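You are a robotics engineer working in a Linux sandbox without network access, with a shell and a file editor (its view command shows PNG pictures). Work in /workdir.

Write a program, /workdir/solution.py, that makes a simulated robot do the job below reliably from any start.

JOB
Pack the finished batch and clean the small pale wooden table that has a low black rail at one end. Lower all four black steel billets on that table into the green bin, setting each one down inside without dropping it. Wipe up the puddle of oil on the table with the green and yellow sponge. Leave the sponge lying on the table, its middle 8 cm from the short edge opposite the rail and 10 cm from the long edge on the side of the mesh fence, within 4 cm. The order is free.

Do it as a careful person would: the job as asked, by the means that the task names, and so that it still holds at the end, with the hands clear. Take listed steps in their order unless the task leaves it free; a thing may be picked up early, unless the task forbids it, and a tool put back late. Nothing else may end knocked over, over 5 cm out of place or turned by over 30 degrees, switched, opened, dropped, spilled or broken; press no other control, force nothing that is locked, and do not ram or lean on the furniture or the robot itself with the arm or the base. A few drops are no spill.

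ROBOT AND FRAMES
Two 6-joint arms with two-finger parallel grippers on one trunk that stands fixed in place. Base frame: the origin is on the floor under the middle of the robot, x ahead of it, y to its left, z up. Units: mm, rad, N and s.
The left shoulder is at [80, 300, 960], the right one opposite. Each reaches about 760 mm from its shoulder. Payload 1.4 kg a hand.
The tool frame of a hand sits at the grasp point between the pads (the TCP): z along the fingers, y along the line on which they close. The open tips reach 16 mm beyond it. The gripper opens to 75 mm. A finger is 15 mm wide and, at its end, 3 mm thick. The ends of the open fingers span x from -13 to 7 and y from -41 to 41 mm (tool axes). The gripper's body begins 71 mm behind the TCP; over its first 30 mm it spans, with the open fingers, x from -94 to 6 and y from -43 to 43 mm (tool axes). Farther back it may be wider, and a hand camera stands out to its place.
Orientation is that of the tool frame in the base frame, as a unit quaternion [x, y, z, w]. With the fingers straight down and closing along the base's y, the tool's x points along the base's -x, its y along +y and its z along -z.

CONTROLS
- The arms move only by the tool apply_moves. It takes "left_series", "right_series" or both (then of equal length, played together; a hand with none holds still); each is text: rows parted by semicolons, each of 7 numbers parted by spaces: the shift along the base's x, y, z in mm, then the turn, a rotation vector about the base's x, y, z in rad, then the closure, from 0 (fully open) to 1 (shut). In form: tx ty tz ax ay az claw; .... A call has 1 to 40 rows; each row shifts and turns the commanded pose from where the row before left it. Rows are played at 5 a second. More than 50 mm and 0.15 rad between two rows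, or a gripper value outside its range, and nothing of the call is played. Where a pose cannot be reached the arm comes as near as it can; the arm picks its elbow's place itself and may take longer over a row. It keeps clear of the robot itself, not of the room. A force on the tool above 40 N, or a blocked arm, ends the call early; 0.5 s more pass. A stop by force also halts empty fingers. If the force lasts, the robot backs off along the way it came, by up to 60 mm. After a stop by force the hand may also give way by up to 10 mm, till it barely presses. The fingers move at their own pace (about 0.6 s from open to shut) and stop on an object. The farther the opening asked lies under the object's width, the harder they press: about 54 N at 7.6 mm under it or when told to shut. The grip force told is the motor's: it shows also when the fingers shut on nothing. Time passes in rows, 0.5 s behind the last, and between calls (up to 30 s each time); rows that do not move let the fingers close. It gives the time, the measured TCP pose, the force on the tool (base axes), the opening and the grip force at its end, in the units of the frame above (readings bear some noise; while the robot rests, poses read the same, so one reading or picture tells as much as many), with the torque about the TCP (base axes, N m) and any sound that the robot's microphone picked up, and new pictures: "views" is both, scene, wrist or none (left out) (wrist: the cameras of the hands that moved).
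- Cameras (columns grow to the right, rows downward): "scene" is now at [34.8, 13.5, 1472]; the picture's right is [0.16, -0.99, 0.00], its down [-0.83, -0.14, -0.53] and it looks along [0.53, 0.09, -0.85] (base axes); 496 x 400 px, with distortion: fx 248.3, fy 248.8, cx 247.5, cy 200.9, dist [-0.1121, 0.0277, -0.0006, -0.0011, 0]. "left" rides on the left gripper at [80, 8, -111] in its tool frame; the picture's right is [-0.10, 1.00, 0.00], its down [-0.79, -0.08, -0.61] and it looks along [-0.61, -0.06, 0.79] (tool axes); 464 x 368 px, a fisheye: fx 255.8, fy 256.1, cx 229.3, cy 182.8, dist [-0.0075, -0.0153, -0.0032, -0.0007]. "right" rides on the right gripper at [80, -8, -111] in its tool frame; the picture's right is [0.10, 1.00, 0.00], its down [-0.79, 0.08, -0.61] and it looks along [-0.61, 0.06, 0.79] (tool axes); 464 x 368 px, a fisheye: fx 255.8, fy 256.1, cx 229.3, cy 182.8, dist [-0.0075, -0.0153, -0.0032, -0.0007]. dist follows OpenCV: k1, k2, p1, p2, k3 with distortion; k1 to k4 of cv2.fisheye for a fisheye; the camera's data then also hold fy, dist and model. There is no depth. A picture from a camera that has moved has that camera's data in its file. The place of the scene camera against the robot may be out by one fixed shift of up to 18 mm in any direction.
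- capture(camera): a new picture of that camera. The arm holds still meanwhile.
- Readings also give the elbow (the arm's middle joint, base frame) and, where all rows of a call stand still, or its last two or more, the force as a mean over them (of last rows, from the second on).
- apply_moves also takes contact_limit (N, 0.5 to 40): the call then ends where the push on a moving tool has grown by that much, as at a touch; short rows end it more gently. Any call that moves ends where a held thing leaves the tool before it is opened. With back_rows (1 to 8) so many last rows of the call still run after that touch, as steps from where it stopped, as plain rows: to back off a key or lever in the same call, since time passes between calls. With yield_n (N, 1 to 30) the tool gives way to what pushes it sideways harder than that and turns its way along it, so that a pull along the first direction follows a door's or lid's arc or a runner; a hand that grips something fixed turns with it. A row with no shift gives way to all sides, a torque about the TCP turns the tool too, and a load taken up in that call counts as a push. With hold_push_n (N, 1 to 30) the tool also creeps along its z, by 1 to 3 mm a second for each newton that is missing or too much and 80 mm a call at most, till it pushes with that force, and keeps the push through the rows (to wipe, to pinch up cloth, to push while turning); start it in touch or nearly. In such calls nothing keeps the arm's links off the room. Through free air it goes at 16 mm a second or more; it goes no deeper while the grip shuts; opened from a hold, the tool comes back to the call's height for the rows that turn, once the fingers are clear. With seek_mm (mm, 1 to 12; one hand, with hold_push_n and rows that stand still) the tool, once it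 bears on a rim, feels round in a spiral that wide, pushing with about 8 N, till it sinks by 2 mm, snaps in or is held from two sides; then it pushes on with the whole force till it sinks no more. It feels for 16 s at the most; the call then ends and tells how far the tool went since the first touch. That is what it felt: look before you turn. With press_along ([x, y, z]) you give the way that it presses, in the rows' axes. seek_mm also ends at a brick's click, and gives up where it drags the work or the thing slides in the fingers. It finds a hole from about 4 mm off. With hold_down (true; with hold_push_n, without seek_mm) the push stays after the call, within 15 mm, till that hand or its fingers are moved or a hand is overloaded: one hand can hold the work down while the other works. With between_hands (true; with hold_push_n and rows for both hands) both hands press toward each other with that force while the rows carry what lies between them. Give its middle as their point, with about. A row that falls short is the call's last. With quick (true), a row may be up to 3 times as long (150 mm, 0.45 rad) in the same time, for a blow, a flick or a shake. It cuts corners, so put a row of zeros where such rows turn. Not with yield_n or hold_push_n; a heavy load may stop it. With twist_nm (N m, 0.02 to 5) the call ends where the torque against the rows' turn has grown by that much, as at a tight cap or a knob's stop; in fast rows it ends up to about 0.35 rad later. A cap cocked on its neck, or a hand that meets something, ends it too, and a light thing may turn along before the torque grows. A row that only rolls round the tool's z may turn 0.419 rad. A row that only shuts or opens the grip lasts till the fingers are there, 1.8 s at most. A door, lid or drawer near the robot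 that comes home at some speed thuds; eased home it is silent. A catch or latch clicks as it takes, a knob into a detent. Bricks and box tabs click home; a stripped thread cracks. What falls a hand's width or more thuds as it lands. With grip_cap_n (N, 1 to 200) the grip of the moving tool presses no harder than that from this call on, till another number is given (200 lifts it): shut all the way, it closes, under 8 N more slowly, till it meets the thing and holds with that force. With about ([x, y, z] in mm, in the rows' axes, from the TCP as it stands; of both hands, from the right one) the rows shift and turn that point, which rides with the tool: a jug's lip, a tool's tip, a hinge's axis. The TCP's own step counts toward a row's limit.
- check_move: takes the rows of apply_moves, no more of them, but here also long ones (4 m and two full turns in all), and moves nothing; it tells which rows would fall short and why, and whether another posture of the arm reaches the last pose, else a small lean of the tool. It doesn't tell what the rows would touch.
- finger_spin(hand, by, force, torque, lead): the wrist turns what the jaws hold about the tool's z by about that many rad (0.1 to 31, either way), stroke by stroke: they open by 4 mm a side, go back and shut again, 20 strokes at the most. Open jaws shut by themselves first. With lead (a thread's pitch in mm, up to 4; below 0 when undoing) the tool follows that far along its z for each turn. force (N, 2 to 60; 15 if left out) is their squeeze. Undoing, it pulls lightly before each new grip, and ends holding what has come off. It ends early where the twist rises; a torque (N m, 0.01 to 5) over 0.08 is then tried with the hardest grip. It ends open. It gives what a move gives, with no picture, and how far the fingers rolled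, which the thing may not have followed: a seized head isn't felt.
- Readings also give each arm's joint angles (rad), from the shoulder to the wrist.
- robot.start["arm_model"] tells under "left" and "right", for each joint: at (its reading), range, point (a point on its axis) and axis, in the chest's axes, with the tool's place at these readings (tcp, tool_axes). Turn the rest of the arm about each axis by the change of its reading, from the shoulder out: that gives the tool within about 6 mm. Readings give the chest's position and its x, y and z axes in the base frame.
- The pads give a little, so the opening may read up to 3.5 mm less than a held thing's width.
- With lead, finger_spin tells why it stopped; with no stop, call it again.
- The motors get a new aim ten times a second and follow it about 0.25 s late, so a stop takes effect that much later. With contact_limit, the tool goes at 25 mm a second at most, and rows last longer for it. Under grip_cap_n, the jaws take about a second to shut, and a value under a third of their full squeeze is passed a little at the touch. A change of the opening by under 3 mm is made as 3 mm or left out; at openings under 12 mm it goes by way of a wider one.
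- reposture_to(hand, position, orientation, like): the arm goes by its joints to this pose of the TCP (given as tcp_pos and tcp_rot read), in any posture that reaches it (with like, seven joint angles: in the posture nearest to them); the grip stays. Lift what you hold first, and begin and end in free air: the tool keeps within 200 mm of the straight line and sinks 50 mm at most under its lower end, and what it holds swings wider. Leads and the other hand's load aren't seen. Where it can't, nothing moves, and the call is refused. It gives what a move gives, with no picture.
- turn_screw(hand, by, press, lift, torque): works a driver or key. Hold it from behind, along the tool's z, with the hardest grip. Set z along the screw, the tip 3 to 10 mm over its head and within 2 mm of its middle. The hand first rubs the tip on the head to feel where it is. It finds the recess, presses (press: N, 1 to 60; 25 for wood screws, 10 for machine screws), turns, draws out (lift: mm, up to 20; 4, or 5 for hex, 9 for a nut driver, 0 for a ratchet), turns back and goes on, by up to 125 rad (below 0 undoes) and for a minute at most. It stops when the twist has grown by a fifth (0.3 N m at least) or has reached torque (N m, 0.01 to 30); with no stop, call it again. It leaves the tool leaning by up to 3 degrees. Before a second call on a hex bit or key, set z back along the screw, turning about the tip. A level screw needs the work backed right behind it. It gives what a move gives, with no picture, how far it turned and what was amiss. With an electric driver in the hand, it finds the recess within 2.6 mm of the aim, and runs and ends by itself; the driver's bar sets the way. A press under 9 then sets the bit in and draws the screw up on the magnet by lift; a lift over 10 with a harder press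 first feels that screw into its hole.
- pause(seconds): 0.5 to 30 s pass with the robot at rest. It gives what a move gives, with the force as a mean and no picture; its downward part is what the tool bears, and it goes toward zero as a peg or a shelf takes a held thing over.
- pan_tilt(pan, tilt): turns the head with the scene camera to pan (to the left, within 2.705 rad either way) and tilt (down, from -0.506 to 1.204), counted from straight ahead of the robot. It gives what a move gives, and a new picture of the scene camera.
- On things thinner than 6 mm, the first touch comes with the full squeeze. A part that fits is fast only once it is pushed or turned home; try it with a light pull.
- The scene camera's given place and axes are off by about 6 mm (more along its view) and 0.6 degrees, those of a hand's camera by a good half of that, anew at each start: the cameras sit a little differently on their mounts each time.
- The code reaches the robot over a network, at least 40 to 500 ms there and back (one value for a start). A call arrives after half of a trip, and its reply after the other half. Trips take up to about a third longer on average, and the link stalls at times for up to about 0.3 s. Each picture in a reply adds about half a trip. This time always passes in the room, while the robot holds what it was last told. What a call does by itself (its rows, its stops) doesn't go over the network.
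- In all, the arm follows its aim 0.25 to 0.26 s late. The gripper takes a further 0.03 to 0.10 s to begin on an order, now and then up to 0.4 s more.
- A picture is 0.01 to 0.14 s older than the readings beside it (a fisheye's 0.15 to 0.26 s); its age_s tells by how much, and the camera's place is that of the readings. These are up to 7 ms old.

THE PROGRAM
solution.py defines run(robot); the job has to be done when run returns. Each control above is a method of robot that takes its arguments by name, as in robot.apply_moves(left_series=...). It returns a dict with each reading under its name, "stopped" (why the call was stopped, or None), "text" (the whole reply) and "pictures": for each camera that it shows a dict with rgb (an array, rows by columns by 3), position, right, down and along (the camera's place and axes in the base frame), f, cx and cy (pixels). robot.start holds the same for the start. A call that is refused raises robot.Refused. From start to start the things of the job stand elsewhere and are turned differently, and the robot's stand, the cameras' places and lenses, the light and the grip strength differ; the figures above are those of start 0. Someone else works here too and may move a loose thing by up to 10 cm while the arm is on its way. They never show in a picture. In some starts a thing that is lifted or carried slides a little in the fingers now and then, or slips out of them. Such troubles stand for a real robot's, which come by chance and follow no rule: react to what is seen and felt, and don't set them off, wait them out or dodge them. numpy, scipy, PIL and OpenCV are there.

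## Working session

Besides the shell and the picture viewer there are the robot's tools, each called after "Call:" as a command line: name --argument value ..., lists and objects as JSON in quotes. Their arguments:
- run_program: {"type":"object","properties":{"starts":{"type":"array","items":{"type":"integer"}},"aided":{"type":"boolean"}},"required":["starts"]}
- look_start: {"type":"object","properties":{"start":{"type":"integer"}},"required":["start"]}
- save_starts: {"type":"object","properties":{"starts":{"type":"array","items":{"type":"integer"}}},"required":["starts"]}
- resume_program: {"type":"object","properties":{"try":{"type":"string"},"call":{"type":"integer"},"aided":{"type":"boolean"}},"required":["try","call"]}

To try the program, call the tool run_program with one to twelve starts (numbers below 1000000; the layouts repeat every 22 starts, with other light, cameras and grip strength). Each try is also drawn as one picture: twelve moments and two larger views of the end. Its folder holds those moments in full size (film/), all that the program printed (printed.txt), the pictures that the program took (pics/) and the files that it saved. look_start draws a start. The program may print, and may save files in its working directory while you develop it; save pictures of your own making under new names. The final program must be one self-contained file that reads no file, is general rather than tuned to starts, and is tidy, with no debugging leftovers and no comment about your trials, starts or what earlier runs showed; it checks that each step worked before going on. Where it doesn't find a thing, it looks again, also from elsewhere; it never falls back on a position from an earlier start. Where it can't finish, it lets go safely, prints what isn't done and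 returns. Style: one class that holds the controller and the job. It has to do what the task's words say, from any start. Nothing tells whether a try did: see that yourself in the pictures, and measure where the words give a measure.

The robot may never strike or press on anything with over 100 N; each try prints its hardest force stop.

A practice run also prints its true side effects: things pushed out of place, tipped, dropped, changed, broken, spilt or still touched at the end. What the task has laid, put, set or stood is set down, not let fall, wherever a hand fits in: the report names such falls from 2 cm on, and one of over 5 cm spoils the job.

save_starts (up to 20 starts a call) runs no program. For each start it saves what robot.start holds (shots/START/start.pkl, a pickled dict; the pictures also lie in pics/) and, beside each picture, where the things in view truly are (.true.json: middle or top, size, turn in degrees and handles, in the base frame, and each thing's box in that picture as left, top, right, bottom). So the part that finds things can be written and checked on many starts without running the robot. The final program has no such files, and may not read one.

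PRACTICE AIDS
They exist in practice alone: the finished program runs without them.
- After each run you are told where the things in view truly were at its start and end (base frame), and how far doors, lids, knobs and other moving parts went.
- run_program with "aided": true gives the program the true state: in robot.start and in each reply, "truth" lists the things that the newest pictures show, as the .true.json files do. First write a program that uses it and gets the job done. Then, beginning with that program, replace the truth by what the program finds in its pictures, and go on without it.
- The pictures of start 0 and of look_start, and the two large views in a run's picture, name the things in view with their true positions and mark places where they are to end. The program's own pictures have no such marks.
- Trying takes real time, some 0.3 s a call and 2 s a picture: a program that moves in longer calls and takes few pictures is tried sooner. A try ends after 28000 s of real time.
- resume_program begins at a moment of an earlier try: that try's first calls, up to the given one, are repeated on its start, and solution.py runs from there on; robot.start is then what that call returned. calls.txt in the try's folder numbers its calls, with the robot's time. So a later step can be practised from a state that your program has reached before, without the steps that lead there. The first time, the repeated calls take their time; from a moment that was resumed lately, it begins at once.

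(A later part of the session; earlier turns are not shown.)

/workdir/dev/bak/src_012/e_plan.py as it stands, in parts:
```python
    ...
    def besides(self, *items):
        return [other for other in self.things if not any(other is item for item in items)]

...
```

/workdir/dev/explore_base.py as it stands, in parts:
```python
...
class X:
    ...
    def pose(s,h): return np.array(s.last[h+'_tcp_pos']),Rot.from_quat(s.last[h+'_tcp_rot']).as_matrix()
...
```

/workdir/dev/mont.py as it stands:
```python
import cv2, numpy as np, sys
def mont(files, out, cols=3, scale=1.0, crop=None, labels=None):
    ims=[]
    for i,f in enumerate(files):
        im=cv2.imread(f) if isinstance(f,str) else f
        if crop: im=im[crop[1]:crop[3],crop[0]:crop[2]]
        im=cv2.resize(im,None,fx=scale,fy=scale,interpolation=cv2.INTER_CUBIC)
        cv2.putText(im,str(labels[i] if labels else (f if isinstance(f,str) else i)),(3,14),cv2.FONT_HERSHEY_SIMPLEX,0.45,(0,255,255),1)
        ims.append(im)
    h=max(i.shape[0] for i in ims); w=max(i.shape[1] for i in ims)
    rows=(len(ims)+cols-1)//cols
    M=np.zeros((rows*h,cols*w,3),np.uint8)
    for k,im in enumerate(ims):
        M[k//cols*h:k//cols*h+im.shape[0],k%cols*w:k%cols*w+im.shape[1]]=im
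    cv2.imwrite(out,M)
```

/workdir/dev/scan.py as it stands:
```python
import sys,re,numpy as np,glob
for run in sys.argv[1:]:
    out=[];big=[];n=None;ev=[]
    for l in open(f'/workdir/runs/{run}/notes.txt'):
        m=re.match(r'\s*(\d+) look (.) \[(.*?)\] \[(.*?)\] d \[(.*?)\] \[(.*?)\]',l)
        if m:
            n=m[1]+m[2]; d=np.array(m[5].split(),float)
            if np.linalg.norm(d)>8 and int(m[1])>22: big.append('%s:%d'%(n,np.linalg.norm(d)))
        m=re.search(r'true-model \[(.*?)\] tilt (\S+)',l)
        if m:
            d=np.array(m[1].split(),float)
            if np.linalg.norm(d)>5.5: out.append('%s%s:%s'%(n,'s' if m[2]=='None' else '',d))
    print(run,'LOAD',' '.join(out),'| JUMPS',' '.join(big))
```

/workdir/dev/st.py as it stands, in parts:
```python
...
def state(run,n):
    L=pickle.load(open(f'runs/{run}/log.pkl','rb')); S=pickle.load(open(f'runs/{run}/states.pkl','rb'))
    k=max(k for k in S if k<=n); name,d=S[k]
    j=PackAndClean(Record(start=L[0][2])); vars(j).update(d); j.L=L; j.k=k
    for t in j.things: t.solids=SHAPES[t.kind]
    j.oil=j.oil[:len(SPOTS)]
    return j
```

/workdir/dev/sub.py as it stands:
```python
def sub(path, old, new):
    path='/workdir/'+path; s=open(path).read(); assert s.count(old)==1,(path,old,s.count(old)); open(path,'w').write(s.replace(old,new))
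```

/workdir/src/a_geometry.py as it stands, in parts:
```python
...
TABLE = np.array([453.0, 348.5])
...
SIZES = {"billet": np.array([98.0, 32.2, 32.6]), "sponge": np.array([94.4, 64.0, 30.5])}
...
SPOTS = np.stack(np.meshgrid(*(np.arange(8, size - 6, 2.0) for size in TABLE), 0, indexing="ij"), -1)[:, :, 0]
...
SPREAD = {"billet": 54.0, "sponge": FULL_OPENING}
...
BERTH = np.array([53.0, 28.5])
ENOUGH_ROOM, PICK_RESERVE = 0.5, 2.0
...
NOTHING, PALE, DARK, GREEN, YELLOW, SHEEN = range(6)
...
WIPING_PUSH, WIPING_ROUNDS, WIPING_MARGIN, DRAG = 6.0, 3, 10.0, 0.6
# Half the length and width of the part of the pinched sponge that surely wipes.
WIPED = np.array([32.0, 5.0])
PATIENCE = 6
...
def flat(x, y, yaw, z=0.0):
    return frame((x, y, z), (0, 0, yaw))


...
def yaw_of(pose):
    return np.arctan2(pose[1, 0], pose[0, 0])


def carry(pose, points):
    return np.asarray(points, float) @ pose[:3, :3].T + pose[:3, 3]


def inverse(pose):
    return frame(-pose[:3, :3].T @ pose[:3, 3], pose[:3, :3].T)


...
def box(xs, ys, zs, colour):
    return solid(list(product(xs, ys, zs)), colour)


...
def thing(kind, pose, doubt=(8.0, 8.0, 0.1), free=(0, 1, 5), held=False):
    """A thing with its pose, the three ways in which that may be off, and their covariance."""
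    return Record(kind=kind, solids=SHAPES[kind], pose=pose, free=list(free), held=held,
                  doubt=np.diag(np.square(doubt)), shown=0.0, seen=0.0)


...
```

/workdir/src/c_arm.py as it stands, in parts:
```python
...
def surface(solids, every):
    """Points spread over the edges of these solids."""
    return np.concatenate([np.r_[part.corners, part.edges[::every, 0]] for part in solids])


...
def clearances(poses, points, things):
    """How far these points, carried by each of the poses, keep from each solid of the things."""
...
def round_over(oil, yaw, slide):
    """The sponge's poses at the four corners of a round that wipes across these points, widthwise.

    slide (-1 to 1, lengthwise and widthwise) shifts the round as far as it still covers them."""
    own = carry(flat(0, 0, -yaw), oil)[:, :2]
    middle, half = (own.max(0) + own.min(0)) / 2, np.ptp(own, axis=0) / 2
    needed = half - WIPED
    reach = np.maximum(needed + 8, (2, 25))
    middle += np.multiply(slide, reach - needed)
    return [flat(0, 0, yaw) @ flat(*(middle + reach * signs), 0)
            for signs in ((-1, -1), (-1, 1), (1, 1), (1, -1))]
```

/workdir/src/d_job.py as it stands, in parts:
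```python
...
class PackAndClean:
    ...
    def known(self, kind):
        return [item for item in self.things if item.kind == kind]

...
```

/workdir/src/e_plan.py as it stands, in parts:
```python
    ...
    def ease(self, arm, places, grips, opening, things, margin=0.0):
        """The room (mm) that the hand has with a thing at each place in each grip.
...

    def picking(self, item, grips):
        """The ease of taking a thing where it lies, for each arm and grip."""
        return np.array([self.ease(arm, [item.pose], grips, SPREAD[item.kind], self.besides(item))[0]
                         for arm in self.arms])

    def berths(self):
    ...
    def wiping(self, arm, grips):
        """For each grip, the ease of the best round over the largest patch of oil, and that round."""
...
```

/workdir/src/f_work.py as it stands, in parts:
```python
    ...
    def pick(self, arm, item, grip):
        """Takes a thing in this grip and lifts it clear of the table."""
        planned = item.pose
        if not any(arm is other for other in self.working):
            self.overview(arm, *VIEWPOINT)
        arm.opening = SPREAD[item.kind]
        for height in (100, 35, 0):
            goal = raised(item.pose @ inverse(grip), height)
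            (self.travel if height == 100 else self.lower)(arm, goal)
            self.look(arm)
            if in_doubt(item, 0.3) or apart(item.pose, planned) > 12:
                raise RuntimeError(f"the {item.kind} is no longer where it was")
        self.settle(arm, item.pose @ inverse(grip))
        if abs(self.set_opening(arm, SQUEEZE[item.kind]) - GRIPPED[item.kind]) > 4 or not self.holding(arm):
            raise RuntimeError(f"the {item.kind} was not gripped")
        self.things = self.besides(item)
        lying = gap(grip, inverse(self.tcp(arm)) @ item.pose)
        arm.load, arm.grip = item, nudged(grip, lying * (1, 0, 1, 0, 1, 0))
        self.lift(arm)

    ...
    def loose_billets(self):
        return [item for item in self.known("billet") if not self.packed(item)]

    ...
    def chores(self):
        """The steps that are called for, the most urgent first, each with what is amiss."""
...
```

View /workdir/runs/021_start6/film.png

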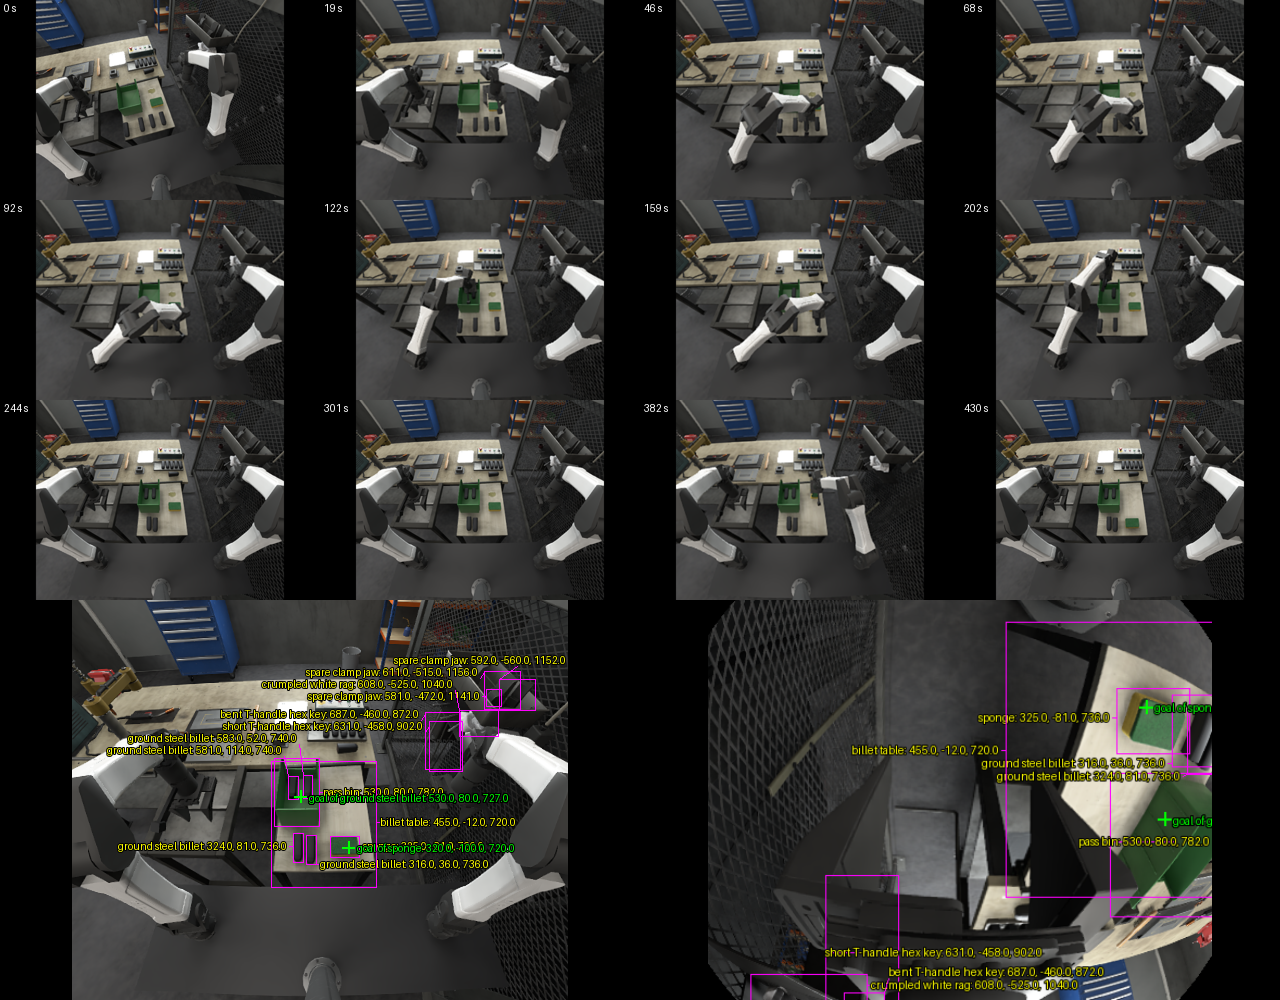

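View /workdir/dev/m1.png

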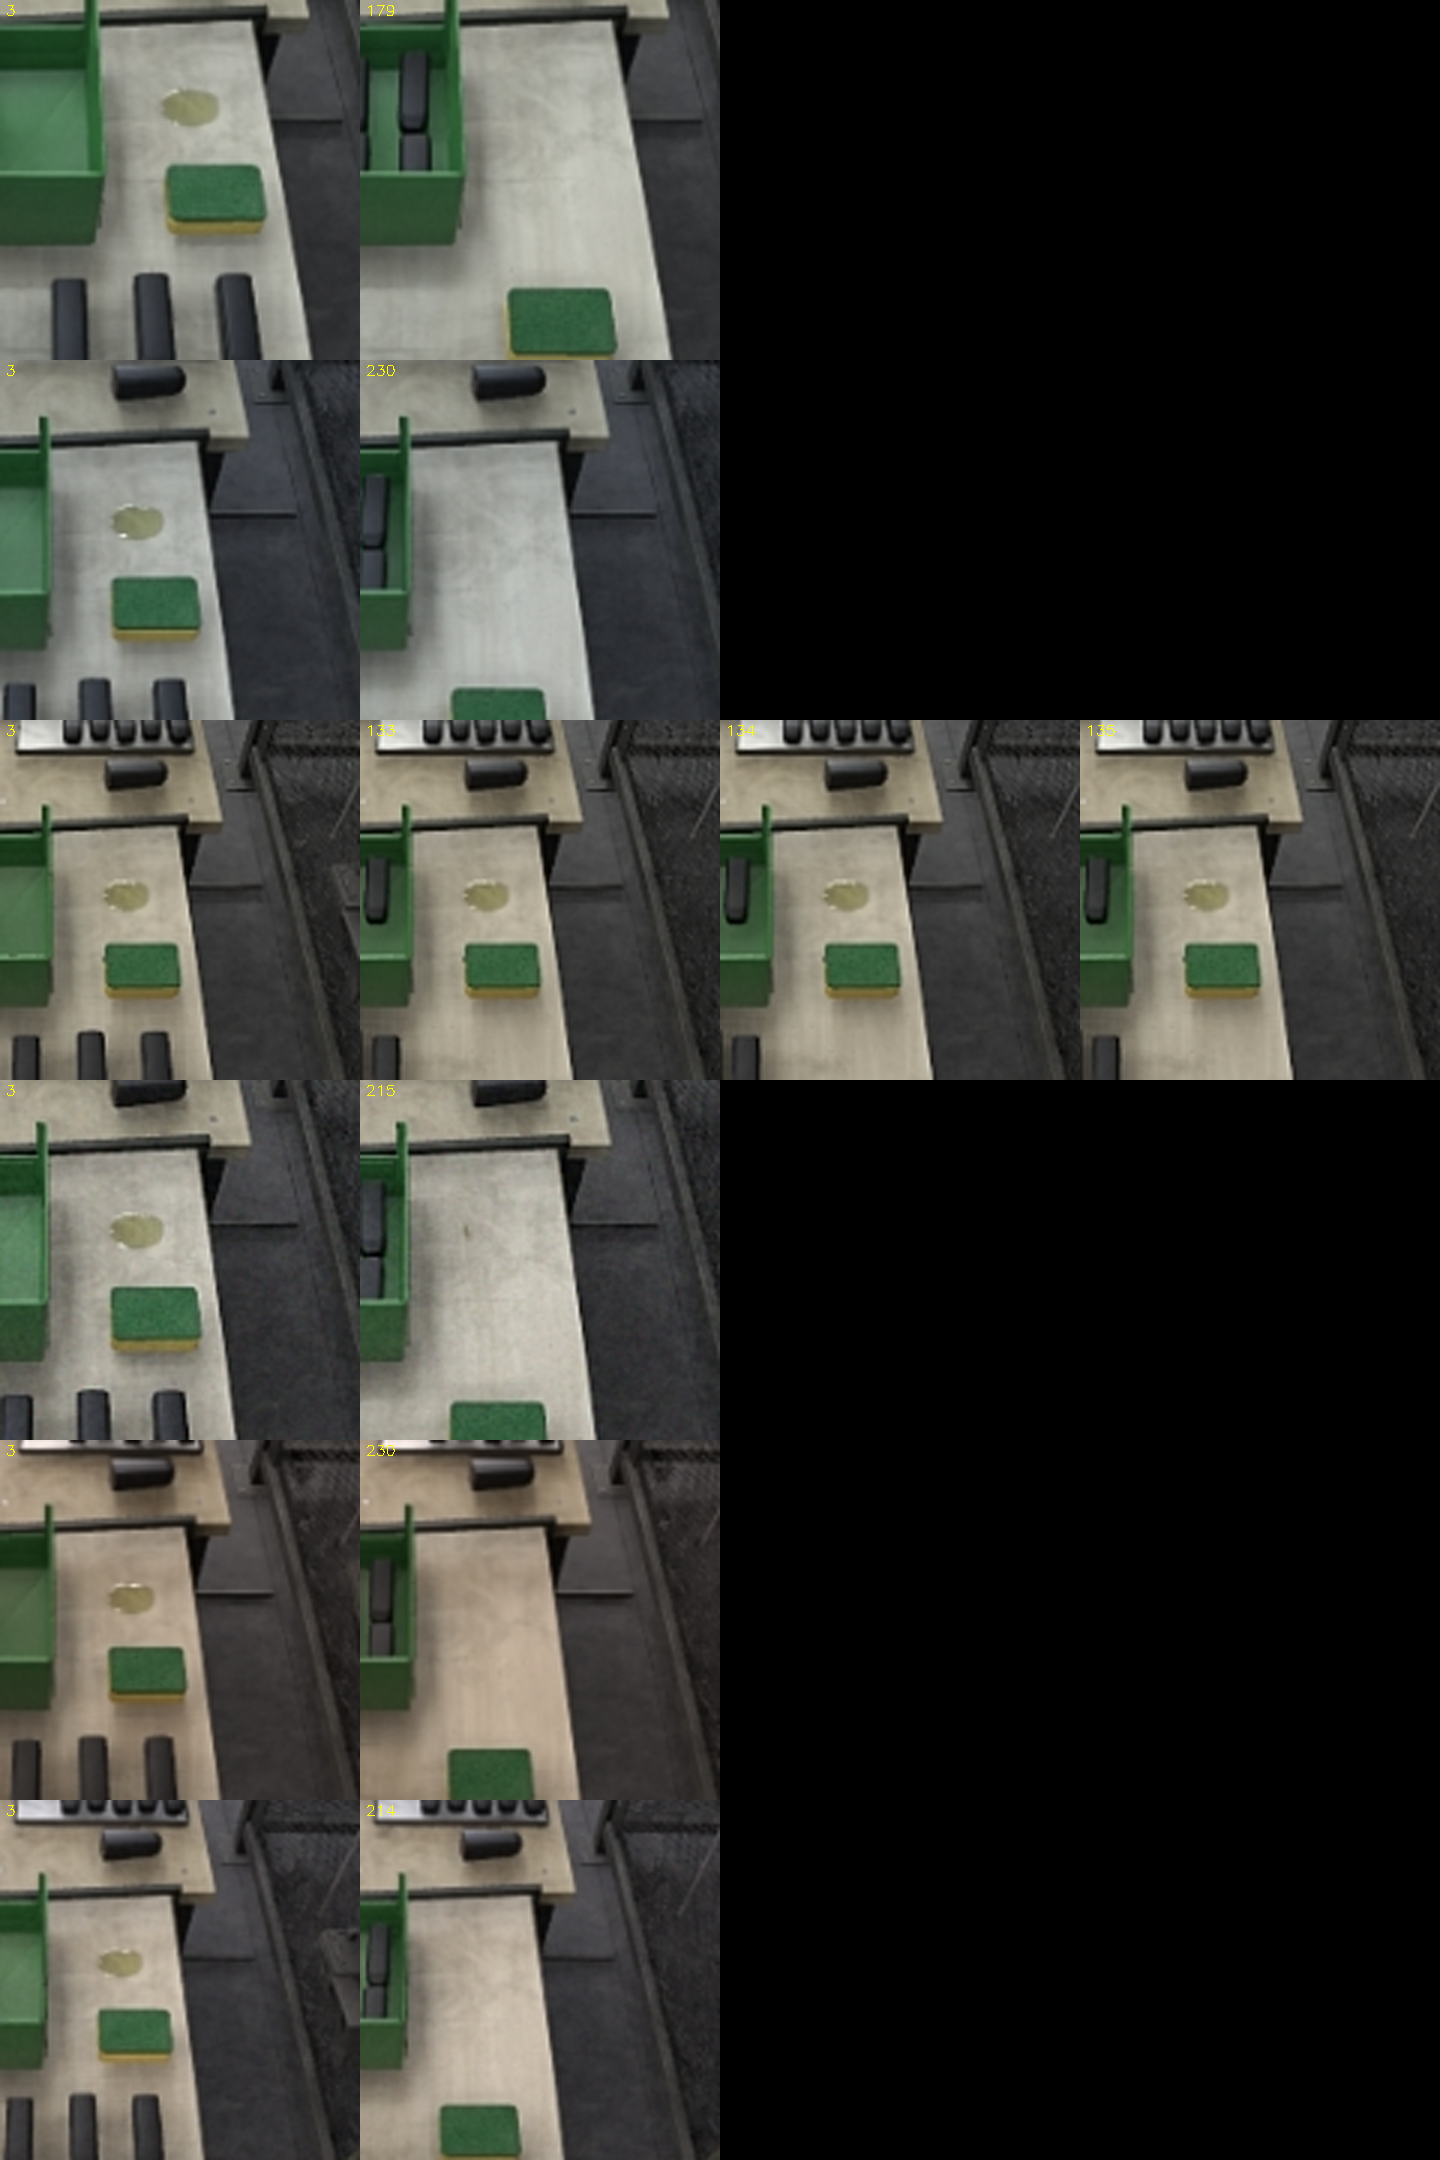

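```bash
cd /workdir && for f in runs/*/notes.txt; do python - "$f" <<'E'
import sys,re
L=open(sys.argv[1]).read().split('\n'); last=None; flag=False
for l in L:
    if 'no longer where' in l: flag=True
    if l.startswith('  truth'):
        cur=re.findall(r'\w+\(.*?\)',l)
        if flag:
            print(sys.argv[1].split('/')[1],[a for a in (last or []) if a not in cur],'->',[a for a in cur if a not in (last or [])] if last else cur); flag=False
        last=cur
E
done; cat dev/st.py dev/t31.py
```

```text
015_start3 ['nge(216,75,16|None,None)'] -> ['nge(215,75,16|None,None)']
017_start13 ['let(72,221,16|0,0)'] -> ['let(94,129,16|-3,0)']
017_start7 ['let(75,68,16|0,0)'] -> ['let(71,152,16|-9,0)']
017_start8 ['let(72,221,16|0,0)'] -> ['let(72,280,16|-4,0)']
019_start16 [] -> ['let(75,68,16|0,0)', 'bin(286,265,62|0,0)', 'let(99,124,16|3,0)', 'let(72,221,16|0,0)', 'let(62,328,16|0,0)', 'nge(216,75,16|None,None)']
019_start23 [] -> ['let(107,44,16|7,0)', 'bin(286,265,62|0,0)', 'let(77,144,16|0,0)', 'let(72,221,16|0,0)', 'let(62,328,16|0,0)', 'nge(216,75,16|None,None)']
021_start6 ['let(62,328,16|0,0)'] -> ['let(80,266,16|2,0)']
exec(open('/workdir/dev/lib.py').read())
import time
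def state(run,n):
    L=pickle.load(open(f'runs/{run}/log.pkl','rb')); S=pickle.load(open(f'runs/{run}/states.pkl','rb'))
    k=max(k for k in S if k<=n); name,d=S[k]
    j=PackAndClean(Record(start=L[0][2])); vars(j).update(d); j.L=L; j.k=k
    for t in j.things: t.solids=SHAPES[t.kind]
    j.oil=j.oil[:len(SPOTS)]
    return j
exec(open('/workdir/dev/st.py').read())
def ang(T): return np.degrees(Rotation.from_matrix(T[:3,:3]@np.diag([-1.,1,-1])).as_euler('yxz'))*(-1,1,1)
class Stop(Exception): pass
for run,n in (('019_start43',145),('019_start43',183),('019_start43',211),('019_start22',163),('019_start17',165)):
    j=state(run,n)
    def pick(arm,item,grip):
        (e,),(c,)=j.wiping(arm,grip[None]); print(run,n,j.oil.sum(),arm.name,ang(item.pose@inverse(grip)),'ease %.1f'%e,np.degrees(yaw_of(c[0])).round(),c[:,:2,3].round().tolist(),'%.1fs'%(time.time()-t)); raise Stop
    j.pick=pick; t=time.time()
    try: j.use_sponge()
    except Stop: pass
```

```bash
cd /workdir && for s in 24 25 22; do echo == $s; sed -n '/>> use_sponge/,$p' runs/021_start$s/notes.txt | cut -c1-200 | sed -n '/>> rub/,/>> lay_down/p'; done; grep SURVEY runs/021_start24/notes.txt; cat dev/lib.py | head -30
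```

```text
== 24
>> rub
192 go r [338.4  55.   69.4] [32.6  0.  -0. ] off [-0.8 -0.1  1.2] [-0.3  0.2  0.3] F [-4.9 -3.   0.5] op 39.2 el 1.44 t 341.2
194 look r [339.4  53.5  73.3] [33.  -0.7  0.5] d [ 1.8 -1.5  2.7] [-0.4 -0.5  0.2] sd [1.5 1.1 0.7] tab31/93 bin88/98 0.1s
      load [344.2  53.2  49. ] [-0.7 -0.3  0.5] pad [ 0.8  0.  19.6] true-model [-1.1 -1.8 -3.2] tilt None
195 go r [338.4  55.   29.4] [32.6  0.  -0. ] off [-0.6  1.9  1.5] [0.1 0.  0.1] F [-0.8 -0.5  2.1] op 39.2 el 1.46 t 344.8
196 go r [338.4  55.   24.4] [32.6  0.  -0. ] off [-1.8 -0.3 -3.6] [-0.   0.3  0. ] F [3.6 0.8 6.7] op 39.6 el 1.47 t 346.6
197 go r [338.4  55.   24.4] [32.6  0.  -0. ] off [-0.8  6.2 -2.4] [1.1 0.2 0.5] F [1.8 1.7 3. ] op 39.2 el 1.46 t 353.1
198 go r [338.4  55.   24.4] [32.6  0.  -0. ] off [-2.1  1.8 -1.6] [ 0.   0.  -0.2] F [4.7 2.6 3.1] op 39.2 el 1.47 t 359.3
199 go r [338.4  55.   24.4] [32.6  0.  -0. ] off [-2.5 -0.4 -1.8] [-0.1  0.6 -0.1] F [-0.1 -0.4  3.1] op 39.2 el 1.47 t 365.6
200 go r [335.9  54.6  67.5] [32.  -0.1 -0.1] off [ 2.2 -1.3 -0.3] [-0.9 -0.4 -0.3] F [ 0.1  0.  -2.9] op 39.2 el 1.43 t 368.1
202 look r [336.8  53.8  64.9] [32.2 -0.9 -0.5] d [-1.6  0.4 -2.7] [ 0.   0.3 -0. ] sd [1.4 1.  0.8] tab35/94 bin81/99 0.1s
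      load [341.2  53.4  40.5] [-0.9  0.5 -0.5] pad [ 0.8  0.  19.6] true-model [-1.3 -2.  -2.8] tilt None
>> lay_down
== 25
>> rub
207 go r [336.   55.   70.4] [36.2  0.  -0. ] off [1.7 0.8 4.1] [-0.7 -0.   0.4] F [-4.  -1.6  1. ] op 39.2 el 1.39 t 355.2
209 look r [337.5  56.6  74. ] [36.4 -0.9  0.8] d [-0.2  0.8 -0.6] [-0.2 -0.1  0.4] sd [1.5 1.3 0.9] tab30/99 bin88/93 0.1s
      load [342.6  56.3  48.6] [-0.9 -0.2  0.8] pad [ 0.8  0.  20.9] true-model [-0.5 -0.9 -2.8] tilt None
210 go r [336.   55.   30.4] [36.2  0.  -0. ] off [ 1.5 -0.2  3.7] [-0.1 -0.6 -0.1] F [-0.9 -0.1  1.8] op 39.2 el 1.44 t 358.8
211 go r [336.   55.   25.4] [36.2  0.  -0. ] off [-0.2 -0.5 -2.7] [ 0.1  0.5 -0.5] F [-3.9 -1.   7.3] op 39.5 el 1.42 t 360.7
212 go r [336.   55.   25.4] [36.2  0.  -0. ] off [ 1.5 10.3 -2.5] [ 1.8 -0.7  0.9] F [1.9 1.9 4.2] op 39.5 el 1.44 t 367.2
213 go r [336.   55.   25.4] [36.2  0.  -0. ] off [-0.   1.8 -0.9] [ 0.2 -0.2 -0.2] F [3.7 1.5 2.3] op 39.5 el 1.44 t 373.3
214 go r [336.   55.   25.4] [36.2  0.  -0. ] off [-1.5 -0.2 -1.9] [-0.1  0.1 -0.1] F [3.7 1.9 2.3] op 39.5 el 1.44 t 379.8
215 go r [334.6  54.8  68.5] [36.1 -0.1 -0.1] off [-2.1 -4.3 -0.2] [-1.1  0.5 -0.4] F [-0.3  0.3 -2.6] op 39.2 el 1.42 t 382.3
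217 look r [331.1  53.4  67. ] [35.5 -1.2 -0.3] d [-1.3  2.9 -1.3] [0.1 0.1 0.2] sd [1.5 1.1 0.9] tab32/94 bin85/90 0.1s
      load [335.8  52.9  41.5] [-1.2  0.8 -0.3] pad [ 0.8  0.  20.9] true-model [-1.  -1.6 -2.7] tilt None
>> lay_down
== 22
>> rub
205 go r [338.7  55.   72.3] [32.6  0.  -0. ] off [1.8 0.7 4.1] [-0.7 -0.4 -0. ] F [-5.5 -3.4 -0.1] op 38.1 el 1.37 t 367.3
207 look r [341.2  53.   77.3] [33.2 -1.3  0. ] d [ 0.5 -2.7  0.8] [-0.6 -0.1  0.1] sd [1.6 1.2 0.8] tab30/99 bin91/96 0.1s
      load [345.8  52.4  50.1] [-1.3 -0.5  0. ] pad [ 1.2  0.  22.5] true-model [ 0.4 -1.2 -1.3] tilt None
208 go r [338.7  55.   73.3] [32.6  0.  -0. ] off [ 1.2 -1.4  2.3] [-0.3 -0.1 -0.1] F [-1.5 -0.5  1.3] op 38.1 el 1.38 t 370.7
209 go r [338.7  55.   32.3] [32.6  0.  -0. ] off [0.3 1.5 1.5] [ 0.  0. -0.] F [-0.4 -0.2  2.7] op 38.1 el 1.41 t 373.1
210 go r [338.7  55.   27.3] [32.6  0.  -0. ] off [-3.2 -0.5 -4.9] [-0.1  0.6  0. ] F [-0.5 -0.8  9.1] op 38.1 el 1.42 t 375.1
   !! call 211 stopped: stopped in row 29 (right hand): the held thing left the tool; the commanded pose is now the measured one
212 go r [338.7  55.   27.3] [32.6  0.  -0. ] off [2.2 6.9 2.4] [ 1.3 -0.4  0.5] F [ 4.6  2.7 -1.5] op 38.1 el 1.41 t 388.1
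213 go r [338.7  55.   27.3] [32.6  0.  -0. ] off [1.  3.4 2.1] [ 0.2 -0.4 -0.2] F [ 4.6  2.8 -1.2] op 38.1 el 1.41 t 394.5
214 go r [338.7  55.   27.3] [32.6  0.  -0. ] off [1.  2.5 1.5] [ 0.3 -0.2  0.3] F [ 5.7  3.  -0.1] op 38.1 el 1.41 t 400.9
215 go r [339.7  57.5  73.9] [32.9  0.3  0.3] off [-13.5  -9.6 -15.7] [-2.1  2.8 -0.7] F [ 0.4 -0.9 -2.2] op 38.1 el 1.41 t 403.5
217 look r [325.6  49.9  56.9] [30.  -1.8 -0.2] d [-0.6  2.  -1.3] [0.  0.1 0.1] sd [1.6 1.1 0.8] tab30/99 bin75/96 0.2s
      load [328.6  49.   29.4] [-1.8  2.6 -0.2] pad [ 1.2  0.  22.5] true-model [-0.3 -0.9 -1.6] tilt None
>> lay_down
SURVEY 215 oil 0 tab87/99 bin112/85 bil14/99 bil14/99 bil6/99 bil5/99 spo34/99 
import sys, pickle, json, glob
sys.path.insert(0,'/workdir/dev')
from mont import mont
exec(''.join(open(f).read() for f in sorted(glob.glob('/workdir/src/[a-z]_*.py'))))
np.set_printoptions(precision=1,suppress=True,linewidth=170)
def draw(view,things,S=2,window=3,gamma=.6):
    im=(255*(view.lens['rgb'][...,::-1]/255.)**gamma).astype('uint8').copy()
    im[view.clear<.5]//=2
    im=cv2.resize(im,None,fx=S,fy=S,interpolation=cv2.INTER_CUBIC)
    e=outlines(view,things); m=match(view,e,window)
    for p,d in zip(e.pixel,m):
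        c=(255,0,255) if np.isnan(d) else (0,0,255) if abs(d)<1.5 else (0,255,255)
        cv2.circle(im,tuple(np.int32(((p+.5)*S-.5)*8)),7,c,-1,cv2.LINE_AA,3)
    return im
def truth_things(T,origin,doubt=(.3,.3,.002)):
    out=[thing('table',np.eye(4),(0,0,0))]
    for o in T:
        k={'ground steel billet':'billet','pass bin':'bin','sponge':'sponge'}.get(o['name'])
        if k:
            c=np.array(o['centre'])-origin
            out.append(thing(k,flat(c[0],c[1],np.radians(90 if k=='sponge' else o['yaw']-90),0),doubt))
    return out
def table_probe(view):
    g=np.array([(x,y,0) for x in np.arange(10,TABLE[0],15) for y in np.arange(10,TABLE[1],15)])
    return project(view,g)
```

```bash
cd /workdir && sed -n '/>> lay_down/,$p' runs/021_start24/notes.txt | cut -c1-160; python - <<'E'
exec(open('/workdir/dev/st.py').read())
j=state('021_start24',194)
o=SPOTS[j.oil]; print(o.min(0),o.max(0),len(o))
L=j.L
ims=[L[n][2]['pictures']['right']['rgb'][...,::-1] for n in range(185,len(L)) if 'right' in L[n][2].get('pictures',{})]
print(len(ims))
ims=ims[-6:]
cv2.imwrite('dev/m0.png',np.vstack([np.hstack(ims[:3]),np.hstack(ims[3:6])]))
E
```

```text
>> lay_down
SET table [ 80. 100.   0.] [ 0.   0.  89.2]
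203 go r [79.9 95.4 69.4] [32.6  0.  89.2] off [ 3.3 -3.3  5.7] [ 0.8 -0.1 -0.6] F [ 3.1  2.2 -1.6] op 39.2 el 2.35 t 374.3
205 look r [82.4 91.7 75.2] [33.7  0.4 88.4] d [-0.1  0.1  0.5] [ 0.3  0.3 -0.3] sd [1.3 1.4 1.6] tab31/97 bin48/97 0.2s
      load [82.4 96.8 50.9] [ 0.4 -1.  88.4] pad [ 0.8  0.  19.6] true-model [ 0.5  2.1 -1.1] tilt None
206 go r [79.9 95.4 71.2] [32.6  0.  89.2] off [1.5 2.6 4.5] [0.8 0.1 0.2] F [-1.5 -2.5  1.3] op 39.2 el 2.33 t 377.4
207 go r [79.9 95.4 32.4] [32.6  0.  89.2] off [-0.6  1.  -0.3] [ 0.1 -0.1  0.2] F [-0.1 -0.3  1.6] op 39.2 el 2.38 t 379.7
208 go r [79.9 95.4 21.4] [32.6  0.  89.2] off [ 0.2 -0.8  1.8] [ 0.1 -0.1 -0.1] F [-2.6 -1.3  4.7] op 39.2 el 2.39 t 381.5
209 go r [80.1 94.6 23.1] [32.7 -0.1 89.1] off [-0.1  0.  -0.5] [ 0.   0.1 -0.1] F [-2.1 -1.5  5.5] op 39.2 el 2.39 t 383.4
LETGO inbin [-207.7 -172.8   22.7] [32.7 -0.  89. ] tip 86.0 fbase 51.0 body 51.8 motor 89.2 wrist 100.0 stalk 100.0 cam 100.0 | bin [287.7 267.5] 0.1
211 go r [78.  93.  64.8] [32.4  0.5 89.3] off [2.8 1.  1. ] [ 0.2 -0.7 -0.2] F [-0.7 -0.4 -2.6] op 74.9 el 2.35 t 387.5
213 look r [80.2 94.1 65.5] [32.6 -0.2 89.1] d [-0.6  0.1 -0.3] [0. 0. 0.] sd [0.6 1.1 0.4] tab69/99 bin42/97 spo100/99 0.2s
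  truth let(345,231,20|2,0) bin(286,265,62|0,0) let(348,298,20|-180,0) let(230,298,20|-1,0) let(234,233,20|0,0) nge(80,101,16|None,None) 
  model bin(287,267,0|0) bil(347,297,4|179) bil(347,230,4|1) bil(234,232,4|0) bil(233,297,4|0) spo(79,100,0|89)
214 go r [  69.8 -185.7  204.2] [ 0.  0. -0.] off [-1.   2.7  0.8] [0.  0.2 0.5] F [-2.5  1.3 -1.7] op 74.9 el 1.96 t 395.2
SURVEY 215 oil 0 tab87/99 bin112/85 bil14/99 bil14/99 bil6/99 bil5/99 spo34/99 
  truth let(345,231,20|2,0) bin(286,265,62|0,0) let(348,298,20|-180,0) let(230,298,20|-1,0) let(234,233,20|0,0) nge(80,101,16|None,None) 
  model bin(287,265,0|0) bil(347,298,4|-179) bil(347,231,4|1) bil(234,233,4|0) bil(232,298,4|0) spo(79,101,0|89)
[324.  58.   0.] [366. 112.   0.] 506
6
```

View /workdir/dev/m0.png

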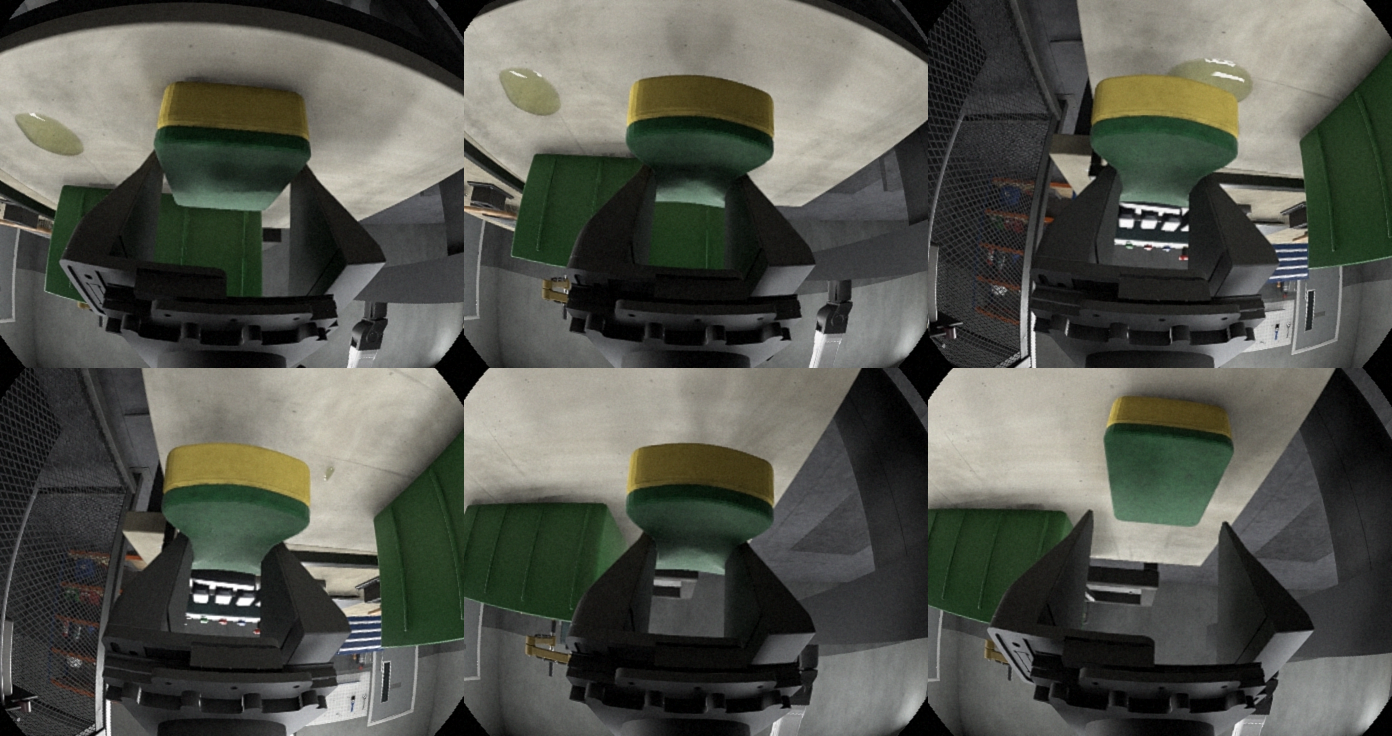

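```bash
cd /workdir && cat dev/sub.py && python dev/scan.py 021_start43 021_start22 021_start6 021_start24 021_start25 021_start26; python - <<'E'
import sys; sys.path.insert(0,'dev')
from sub import sub
sub('c_arm.py','''    reach = np.maximum(needed + 8, (2, 25))''','''    reach = np.maximum(needed + OVERSHOOT, (6, 30))''')
sub('a_geometry.py','''WIPED = np.array([32.0, 5.0])''','''WIPED, OVERSHOOT = np.array([32.0, 0.0]), np.array([8.0, 15.0])''')
sub('a_geometry.py','''# Half the length and width of the part of the pinched sponge that surely wipes.''','''# Half the length and width of the part of the pinched sponge that surely wipes, and how far it goes past the oil.''')
sub('e_plan.py','''    def picking(self, item, grips):
        """The ease of taking a thing where it lies, for each arm and grip."""
        return np.array([self.ease(arm, [item.pose], grips, SPREAD[item.kind], self.besides(item))[0]
                         for arm in self.arms])
''','''    def spread(self, item):
        """The opening at which a finger goes midway between a thing and whatever lies beside it."""
        _, width, height = SIZES[item.kind]
        flanks = list(product((-25, 0, 25), (-width / 2, width / 2), [height / 2]))
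        room = clearances([item.pose], flanks, self.besides(item)).min()
        return min(width + max(room - 5, 7), SPREAD[item.kind])

    def picking(self, item, grips):
        """The ease of taking a thing where it lies, for each arm and grip.

        Where nothing else will do, a finger may edge a loose neighbour aside."""
        neighbours = [other for other in self.loose_billets() + self.known("sponge") if other is not item]
        clear, free = (np.array([self.ease(arm, [item.pose], grips, self.spread(item), things)[0] for arm in self.arms])
                       for things in (self.besides(item), self.besides(item, *neighbours)))
        return np.maximum(clear, np.minimum(free, 4 + 0.2 * clear))
''')
sub('f_work.py','''        arm.opening = SPREAD[item.kind]''','''        arm.opening = self.spread(item)''')
E
cat > dev/t32.py <<'E'
exec(open('/workdir/dev/st.py').read())
import copy as C
def ang(T): return np.degrees(Rotation.from_matrix(T[:3,:3]@np.diag([-1.,1,-1])).as_euler('yxz'))*(-1,1,1)
class Stop(Exception): pass
def full(kind):
    x,y,z=SIZES[kind]/2
    return surface([box((-x,x),(-y,y),(10,20),DARK)],1)
def shove(j,item,rng):
    for _ in range(200):
        d=rng.uniform(40,100); a=rng.uniform(0,2*np.pi)
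        p=flat(*(item.pose[:2,3]+d*np.array([np.cos(a),np.sin(a)])),yaw_of(item.pose)+rng.uniform(-.25,.25))
        pts=carry(p,full(item.kind))
        if (pts[:,:2]<-8).any() or (pts[:,:2]>TABLE+8).any(): continue
        g=clearances([p],full(item.kind),j.besides(item)).min()
        if g>2: item.pose=p; return g
def play(j,rng,when,log):
    def pick(arm,item,grip):
        if when[0]==0:
            when[0]-=1; g=shove(j,item,rng); log.append('MOVED %s %s %d gap %.0f'%(item.kind,item.pose[:2,3].round(),np.degrees(yaw_of(item.pose)),g or -1)); raise Stop
        when[0]-=1
        e=j.ease(arm,[item.pose],grip[None],j.spread(item),j.besides(item))[0,0]
        log.append('%s%d(%.0f/%.0f)'%(arm.name[0],ang(item.pose@inverse(grip))[0].round(),e,j.spread(item)))
        j.things=j.besides(item); arm.load,arm.grip=item,grip
    def set_down(arm,ground,place,heights,level=0.):
        p=ground.pose@place; it,arm.load=arm.load,None
        j.things.append(thing(it.kind,flat(*p[:2,3],yaw_of(p),level))); log.append('>'+ground.kind[0]+('^' if level>10 else ''))
    def rub(arm):
        (e,),(c,)=j.wiping(arm,arm.grip[None]); log.append('rub%.1f'%e)
        if e<ENOUGH_ROOM: raise RuntimeError('rub')
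        j.oil[:]=False
    j.pick=pick; j.set_down=set_down; j.rub=rub; j.survey=lambda:None; j.working=[]; j.recover=lambda:None
    def tried(step,*a):
        try: step(*a); return True
        except Stop: return True
        except RuntimeError as e: log.append('!'+str(e)[:25]); return False
    j.tried=tried
    for n in range(16):
        ch=list(j.chores())
        if not ch: return True
        if not any(tried(s) for s in ch): return False
    return False
if __name__=='__main__':
    lo,hi=map(int,sys.argv[1:3]); sp=len(sys.argv)>3
    for seed in range(lo,hi):
        rng=np.random.default_rng(seed)
        j=state('021_start43' if seed%8==7 else '021_start24',20)
        if sp:
            b=j.known('bin')[0]
            for it,s in zip(j.known('billet'),product((1,-1),(1,-1))): it.pose=b.pose@flat(*(BERTH*s),0,4)
        else:
            j.use_sponge=lambda:None; j.oil[:]=False; j.sponge_in_place=lambda:True
        log=[]; t=time.time(); ok=play(j,rng,[0 if sp else rng.integers(0,6)],log)
        print(seed,'ok' if ok else 'FAIL',' '.join(log),'%.0fs'%(time.time()-t),flush=True)
E
export OMP_NUM_THREADS=1 OPENBLAS_NUM_THREADS=1; (timeout 550 python dev/t32.py 0 50 > /tmp/a.txt 2>&1 &  timeout 550 python dev/t32.py 50 100 > /tmp/b.txt 2>&1; wait); cat /tmp/a.txt /tmp/b.txt | grep -c ok; cat /tmp/a.txt /tmp/b.txt | grep -v ' ok '; head -12 /tmp/a.txt
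```

```text
def sub(path, old, new):
    path='/workdir/'+path; s=open(path).read(); assert s.count(old)==1,(path,old,s.count(old)); open(path,'w').write(s.replace(old,new))
021_start43 LOAD  | JUMPS 
021_start22 LOAD  | JUMPS 
021_start6 LOAD  | JUMPS 110l:8
021_start24 LOAD  | JUMPS 
021_start25 LOAD  | JUMPS 
021_start26 LOAD  | JUMPS 
2
Traceback (most recent call last):
  File "/workdir/dev/t32.py", line 52, in <module>
    log=[]; t=time.time(); ok=play(j,rng,[0 if sp else rng.integers(0,6)],log)
                              ~~~~^^^^^^^^^^^^^^^^^^^^^^^^^^^^^^^^^^^^^^^^^^^^
  File "/workdir/dev/t32.py", line 40, in play
    if not any(tried(s) for s in ch): return False
           ~~~^^^^^^^^^^^^^^^^^^^^^^
  File "/workdir/dev/t32.py", line 40, in <genexpr>
    if not any(tried(s) for s in ch): return False
               ~~~~~^^^
  File "/workdir/dev/t32.py", line 33, in tried
    try: step(*a); return True
         ~~~~^^^^
  File "<string>", line 1189, in pack_billet
  File "/workdir/dev/t32.py", line 21, in pick
    e=j.ease(arm,[item.pose],grip[None],j.spread(item),j.besides(item))[0,0]
                                        ^^^^^^^^
AttributeError: 'PackAndClean' object has no attribute 'spread'
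Traceback (most recent call last):
  File "/workdir/dev/t32.py", line 52, in <module>
    log=[]; t=time.time(); ok=play(j,rng,[0 if sp else rng.integers(0,6)],log)
                              ~~~~^^^^^^^^^^^^^^^^^^^^^^^^^^^^^^^^^^^^^^^^^^^^
  File "/workdir/dev/t32.py", line 40, in play
    if not any(tried(s) for s in ch): return False
           ~~~^^^^^^^^^^^^^^^^^^^^^^
  File "/workdir/dev/t32.py", line 40, in <genexpr>
    if not any(tried(s) for s in ch): return False
               ~~~~~^^^
  File "/workdir/dev/t32.py", line 33, in tried
    try: step(*a); return True
         ~~~~^^^^
  File "<string>", line 1189, in pack_billet
  File "/workdir/dev/t32.py", line 21, in pick
    e=j.ease(arm,[item.pose],grip[None],j.spread(item),j.besides(item))[0,0]
                                        ^^^^^^^^
AttributeError: 'PackAndClean' object has no attribute 'spread'
Traceback (most recent call last):
  File "/workdir/dev/t32.py", line 52, in <module>
    log=[]; t=time.time(); ok=play(j,rng,[0 if sp else rng.integers(0,6)],log)
                              ~~~~^^^^^^^^^^^^^^^^^^^^^^^^^^^^^^^^^^^^^^^^^^^^
  File "/workdir/dev/t32.py", line 40, in play
    if not any(tried(s) for s in ch): return False
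           ~~~^^^^^^^^^^^^^^^^^^^^^^
  File "/workdir/dev/t32.py", line 40, in <genexpr>
    if not any(tried(s) for s in ch): return False
               ~~~~~^^^
  File "/workdir/dev/t32.py", line 33, in tried
    try: step(*a); return TrueTraceback (most recent call last):
  File "<stdin>", line 3, in <module>
  File "/workdir/dev/sub.py", line 2, in sub
    path='/workdir/'+path; s=open(path).read(); assert s.count(old)==1,(path,old,s.count(old)); open(path,'w').write(s.replace(old,new))
                             ~~~~^^^^^^
FileNotFoundError: [Errno 2] No such file or directory: '/workdir/c_arm.py'
```

```bash
cd /workdir && python - <<'E'
import sys; sys.path.insert(0,'dev')
from sub import sub
sub('src/c_arm.py','''    reach = np.maximum(needed + 8, (2, 25))''','''    reach = np.maximum(needed + OVERSHOOT, (6, 30))''')
sub('src/a_geometry.py','''WIPED = np.array([32.0, 5.0])''','''WIPED, OVERSHOOT = np.array([32.0, 0.0]), np.array([8.0, 15.0])''')
sub('src/a_geometry.py','''# Half the length and width of the part of the pinched sponge that surely wipes.''','''# Half the length and width of the part of the pinched sponge that surely wipes, and how far it goes past the oil.''')
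sub('src/e_plan.py','''    def picking(self, item, grips):
        """The ease of taking a thing where it lies, for each arm and grip."""
        return np.array([self.ease(arm, [item.pose], grips, SPREAD[item.kind], self.besides(item))[0]
                         for arm in self.arms])
''','''    def spread(self, item):
        """The opening at which a finger goes midway between a thing and whatever lies beside it."""
        _, width, height = SIZES[item.kind]
        flanks = list(product((-25, 0, 25), (-width / 2, width / 2), [height / 2]))
        room = clearances([item.pose], flanks, self.besides(item)).min()
        return min(width + max(room - 5, 7), SPREAD[item.kind])

    def picking(self, item, grips):
        """The ease of taking a thing where it lies, for each arm and grip.

        Where nothing else will do, a finger may edge a loose neighbour aside."""
        neighbours = [other for other in self.loose_billets() + self.known("sponge") if other is not item]
        clear, free = (np.array([self.ease(arm, [item.pose], grips, self.spread(item), things)[0] for arm in self.arms])
                       for things in (self.besides(item), self.besides(item, *neighbours)))
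        return np.maximum(clear, np.minimum(free, 4 + 0.2 * clear))
''')
sub('src/f_work.py','''        arm.opening = SPREAD[item.kind]''','''        arm.opening = self.spread(item)''')
E
export OMP_NUM_THREADS=1 OPENBLAS_NUM_THREADS=1; (timeout 550 python dev/t32.py 0 50 > /tmp/a.txt 2>&1 &  timeout 550 python dev/t32.py 50 100 > /tmp/b.txt 2>&1; wait); cat /tmp/a.txt /tmp/b.txt | grep -c ok; cat /tmp/a.txt /tmp/b.txt | grep -v ' ok ' | head -30; head -12 /tmp/a.txt
```

```text
99
38 FAIL r16(15/54) >t MOVED billet [170. 168.] 144 gap 4 l20(14/54) >t l32(15/54) >b r12(15/54) >t l28(15/54) >b l8(15/54) >b !no billet can be brought  22s
0 ok r16(15/54) >t l32(15/54) >b l24(8/54) >b l8(15/54) >b l8(12/54) >b 6s
1 ok r16(15/54) >t l32(15/54) >b MOVED billet [136. 145.] 12 gap 17 l40(10/54) >t l28(15/54) >b l8(15/54) >b l8(12/54) >b 10s
2 ok r16(15/54) >t l32(15/54) >b l24(8/54) >b l8(15/54) >b l8(12/54) >b 6s
3 ok r16(15/54) >t l32(15/54) >b l24(8/54) >b l8(15/54) >b MOVED billet [ 90. 169.] 2 gap 34 r24(15/54) >t l4(15/54) >b 10s
4 ok r16(15/54) >t l32(15/54) >b l24(8/54) >b l8(15/54) >b MOVED billet [107. 184.] 1 gap 17 r32(15/54) >t l4(15/54) >b 9s
5 ok r16(15/54) >t l32(15/54) >b l24(8/54) >b l8(15/54) >b MOVED billet [113. 234.] 14 gap 9 l40(14/54) >t l4(9/54) >b 9s
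6 ok r16(15/54) >t l32(15/54) >b MOVED billet [101.  34.] -14 gap 31 l28(15/54) >b l8(15/54) >b l8(12/54) >b 6s
7 ok l44(15/54) >b l40(15/54) >b l20(15/54) >b l16(15/54) >b 3s
8 ok r16(15/54) >t l32(15/54) >b l24(8/54) >b l8(15/54) >b MOVED billet [121. 260.] 0 gap 3 l40(15/54) >t l4(15/54) >b 9s
9 ok r16(15/54) >t l32(15/54) >b MOVED billet [ 60. 152.] 7 gap 31 l20(11/54) >t l28(15/54) >b l8(15/54) >b l4(15/54) >b 8s
10 ok r16(15/54) >t l32(15/54) >b l24(8/54) >b l8(15/54) >b MOVED billet [ 97. 175.] -10 gap 25 l32(15/54) >t l4(15/54) >b 8s
11 ok MOVED billet [121. 123.] -11 gap 14 l32(9/46) >b l24(8/54) >b l8(15/54) >b l8(12/54) >b 5s
```

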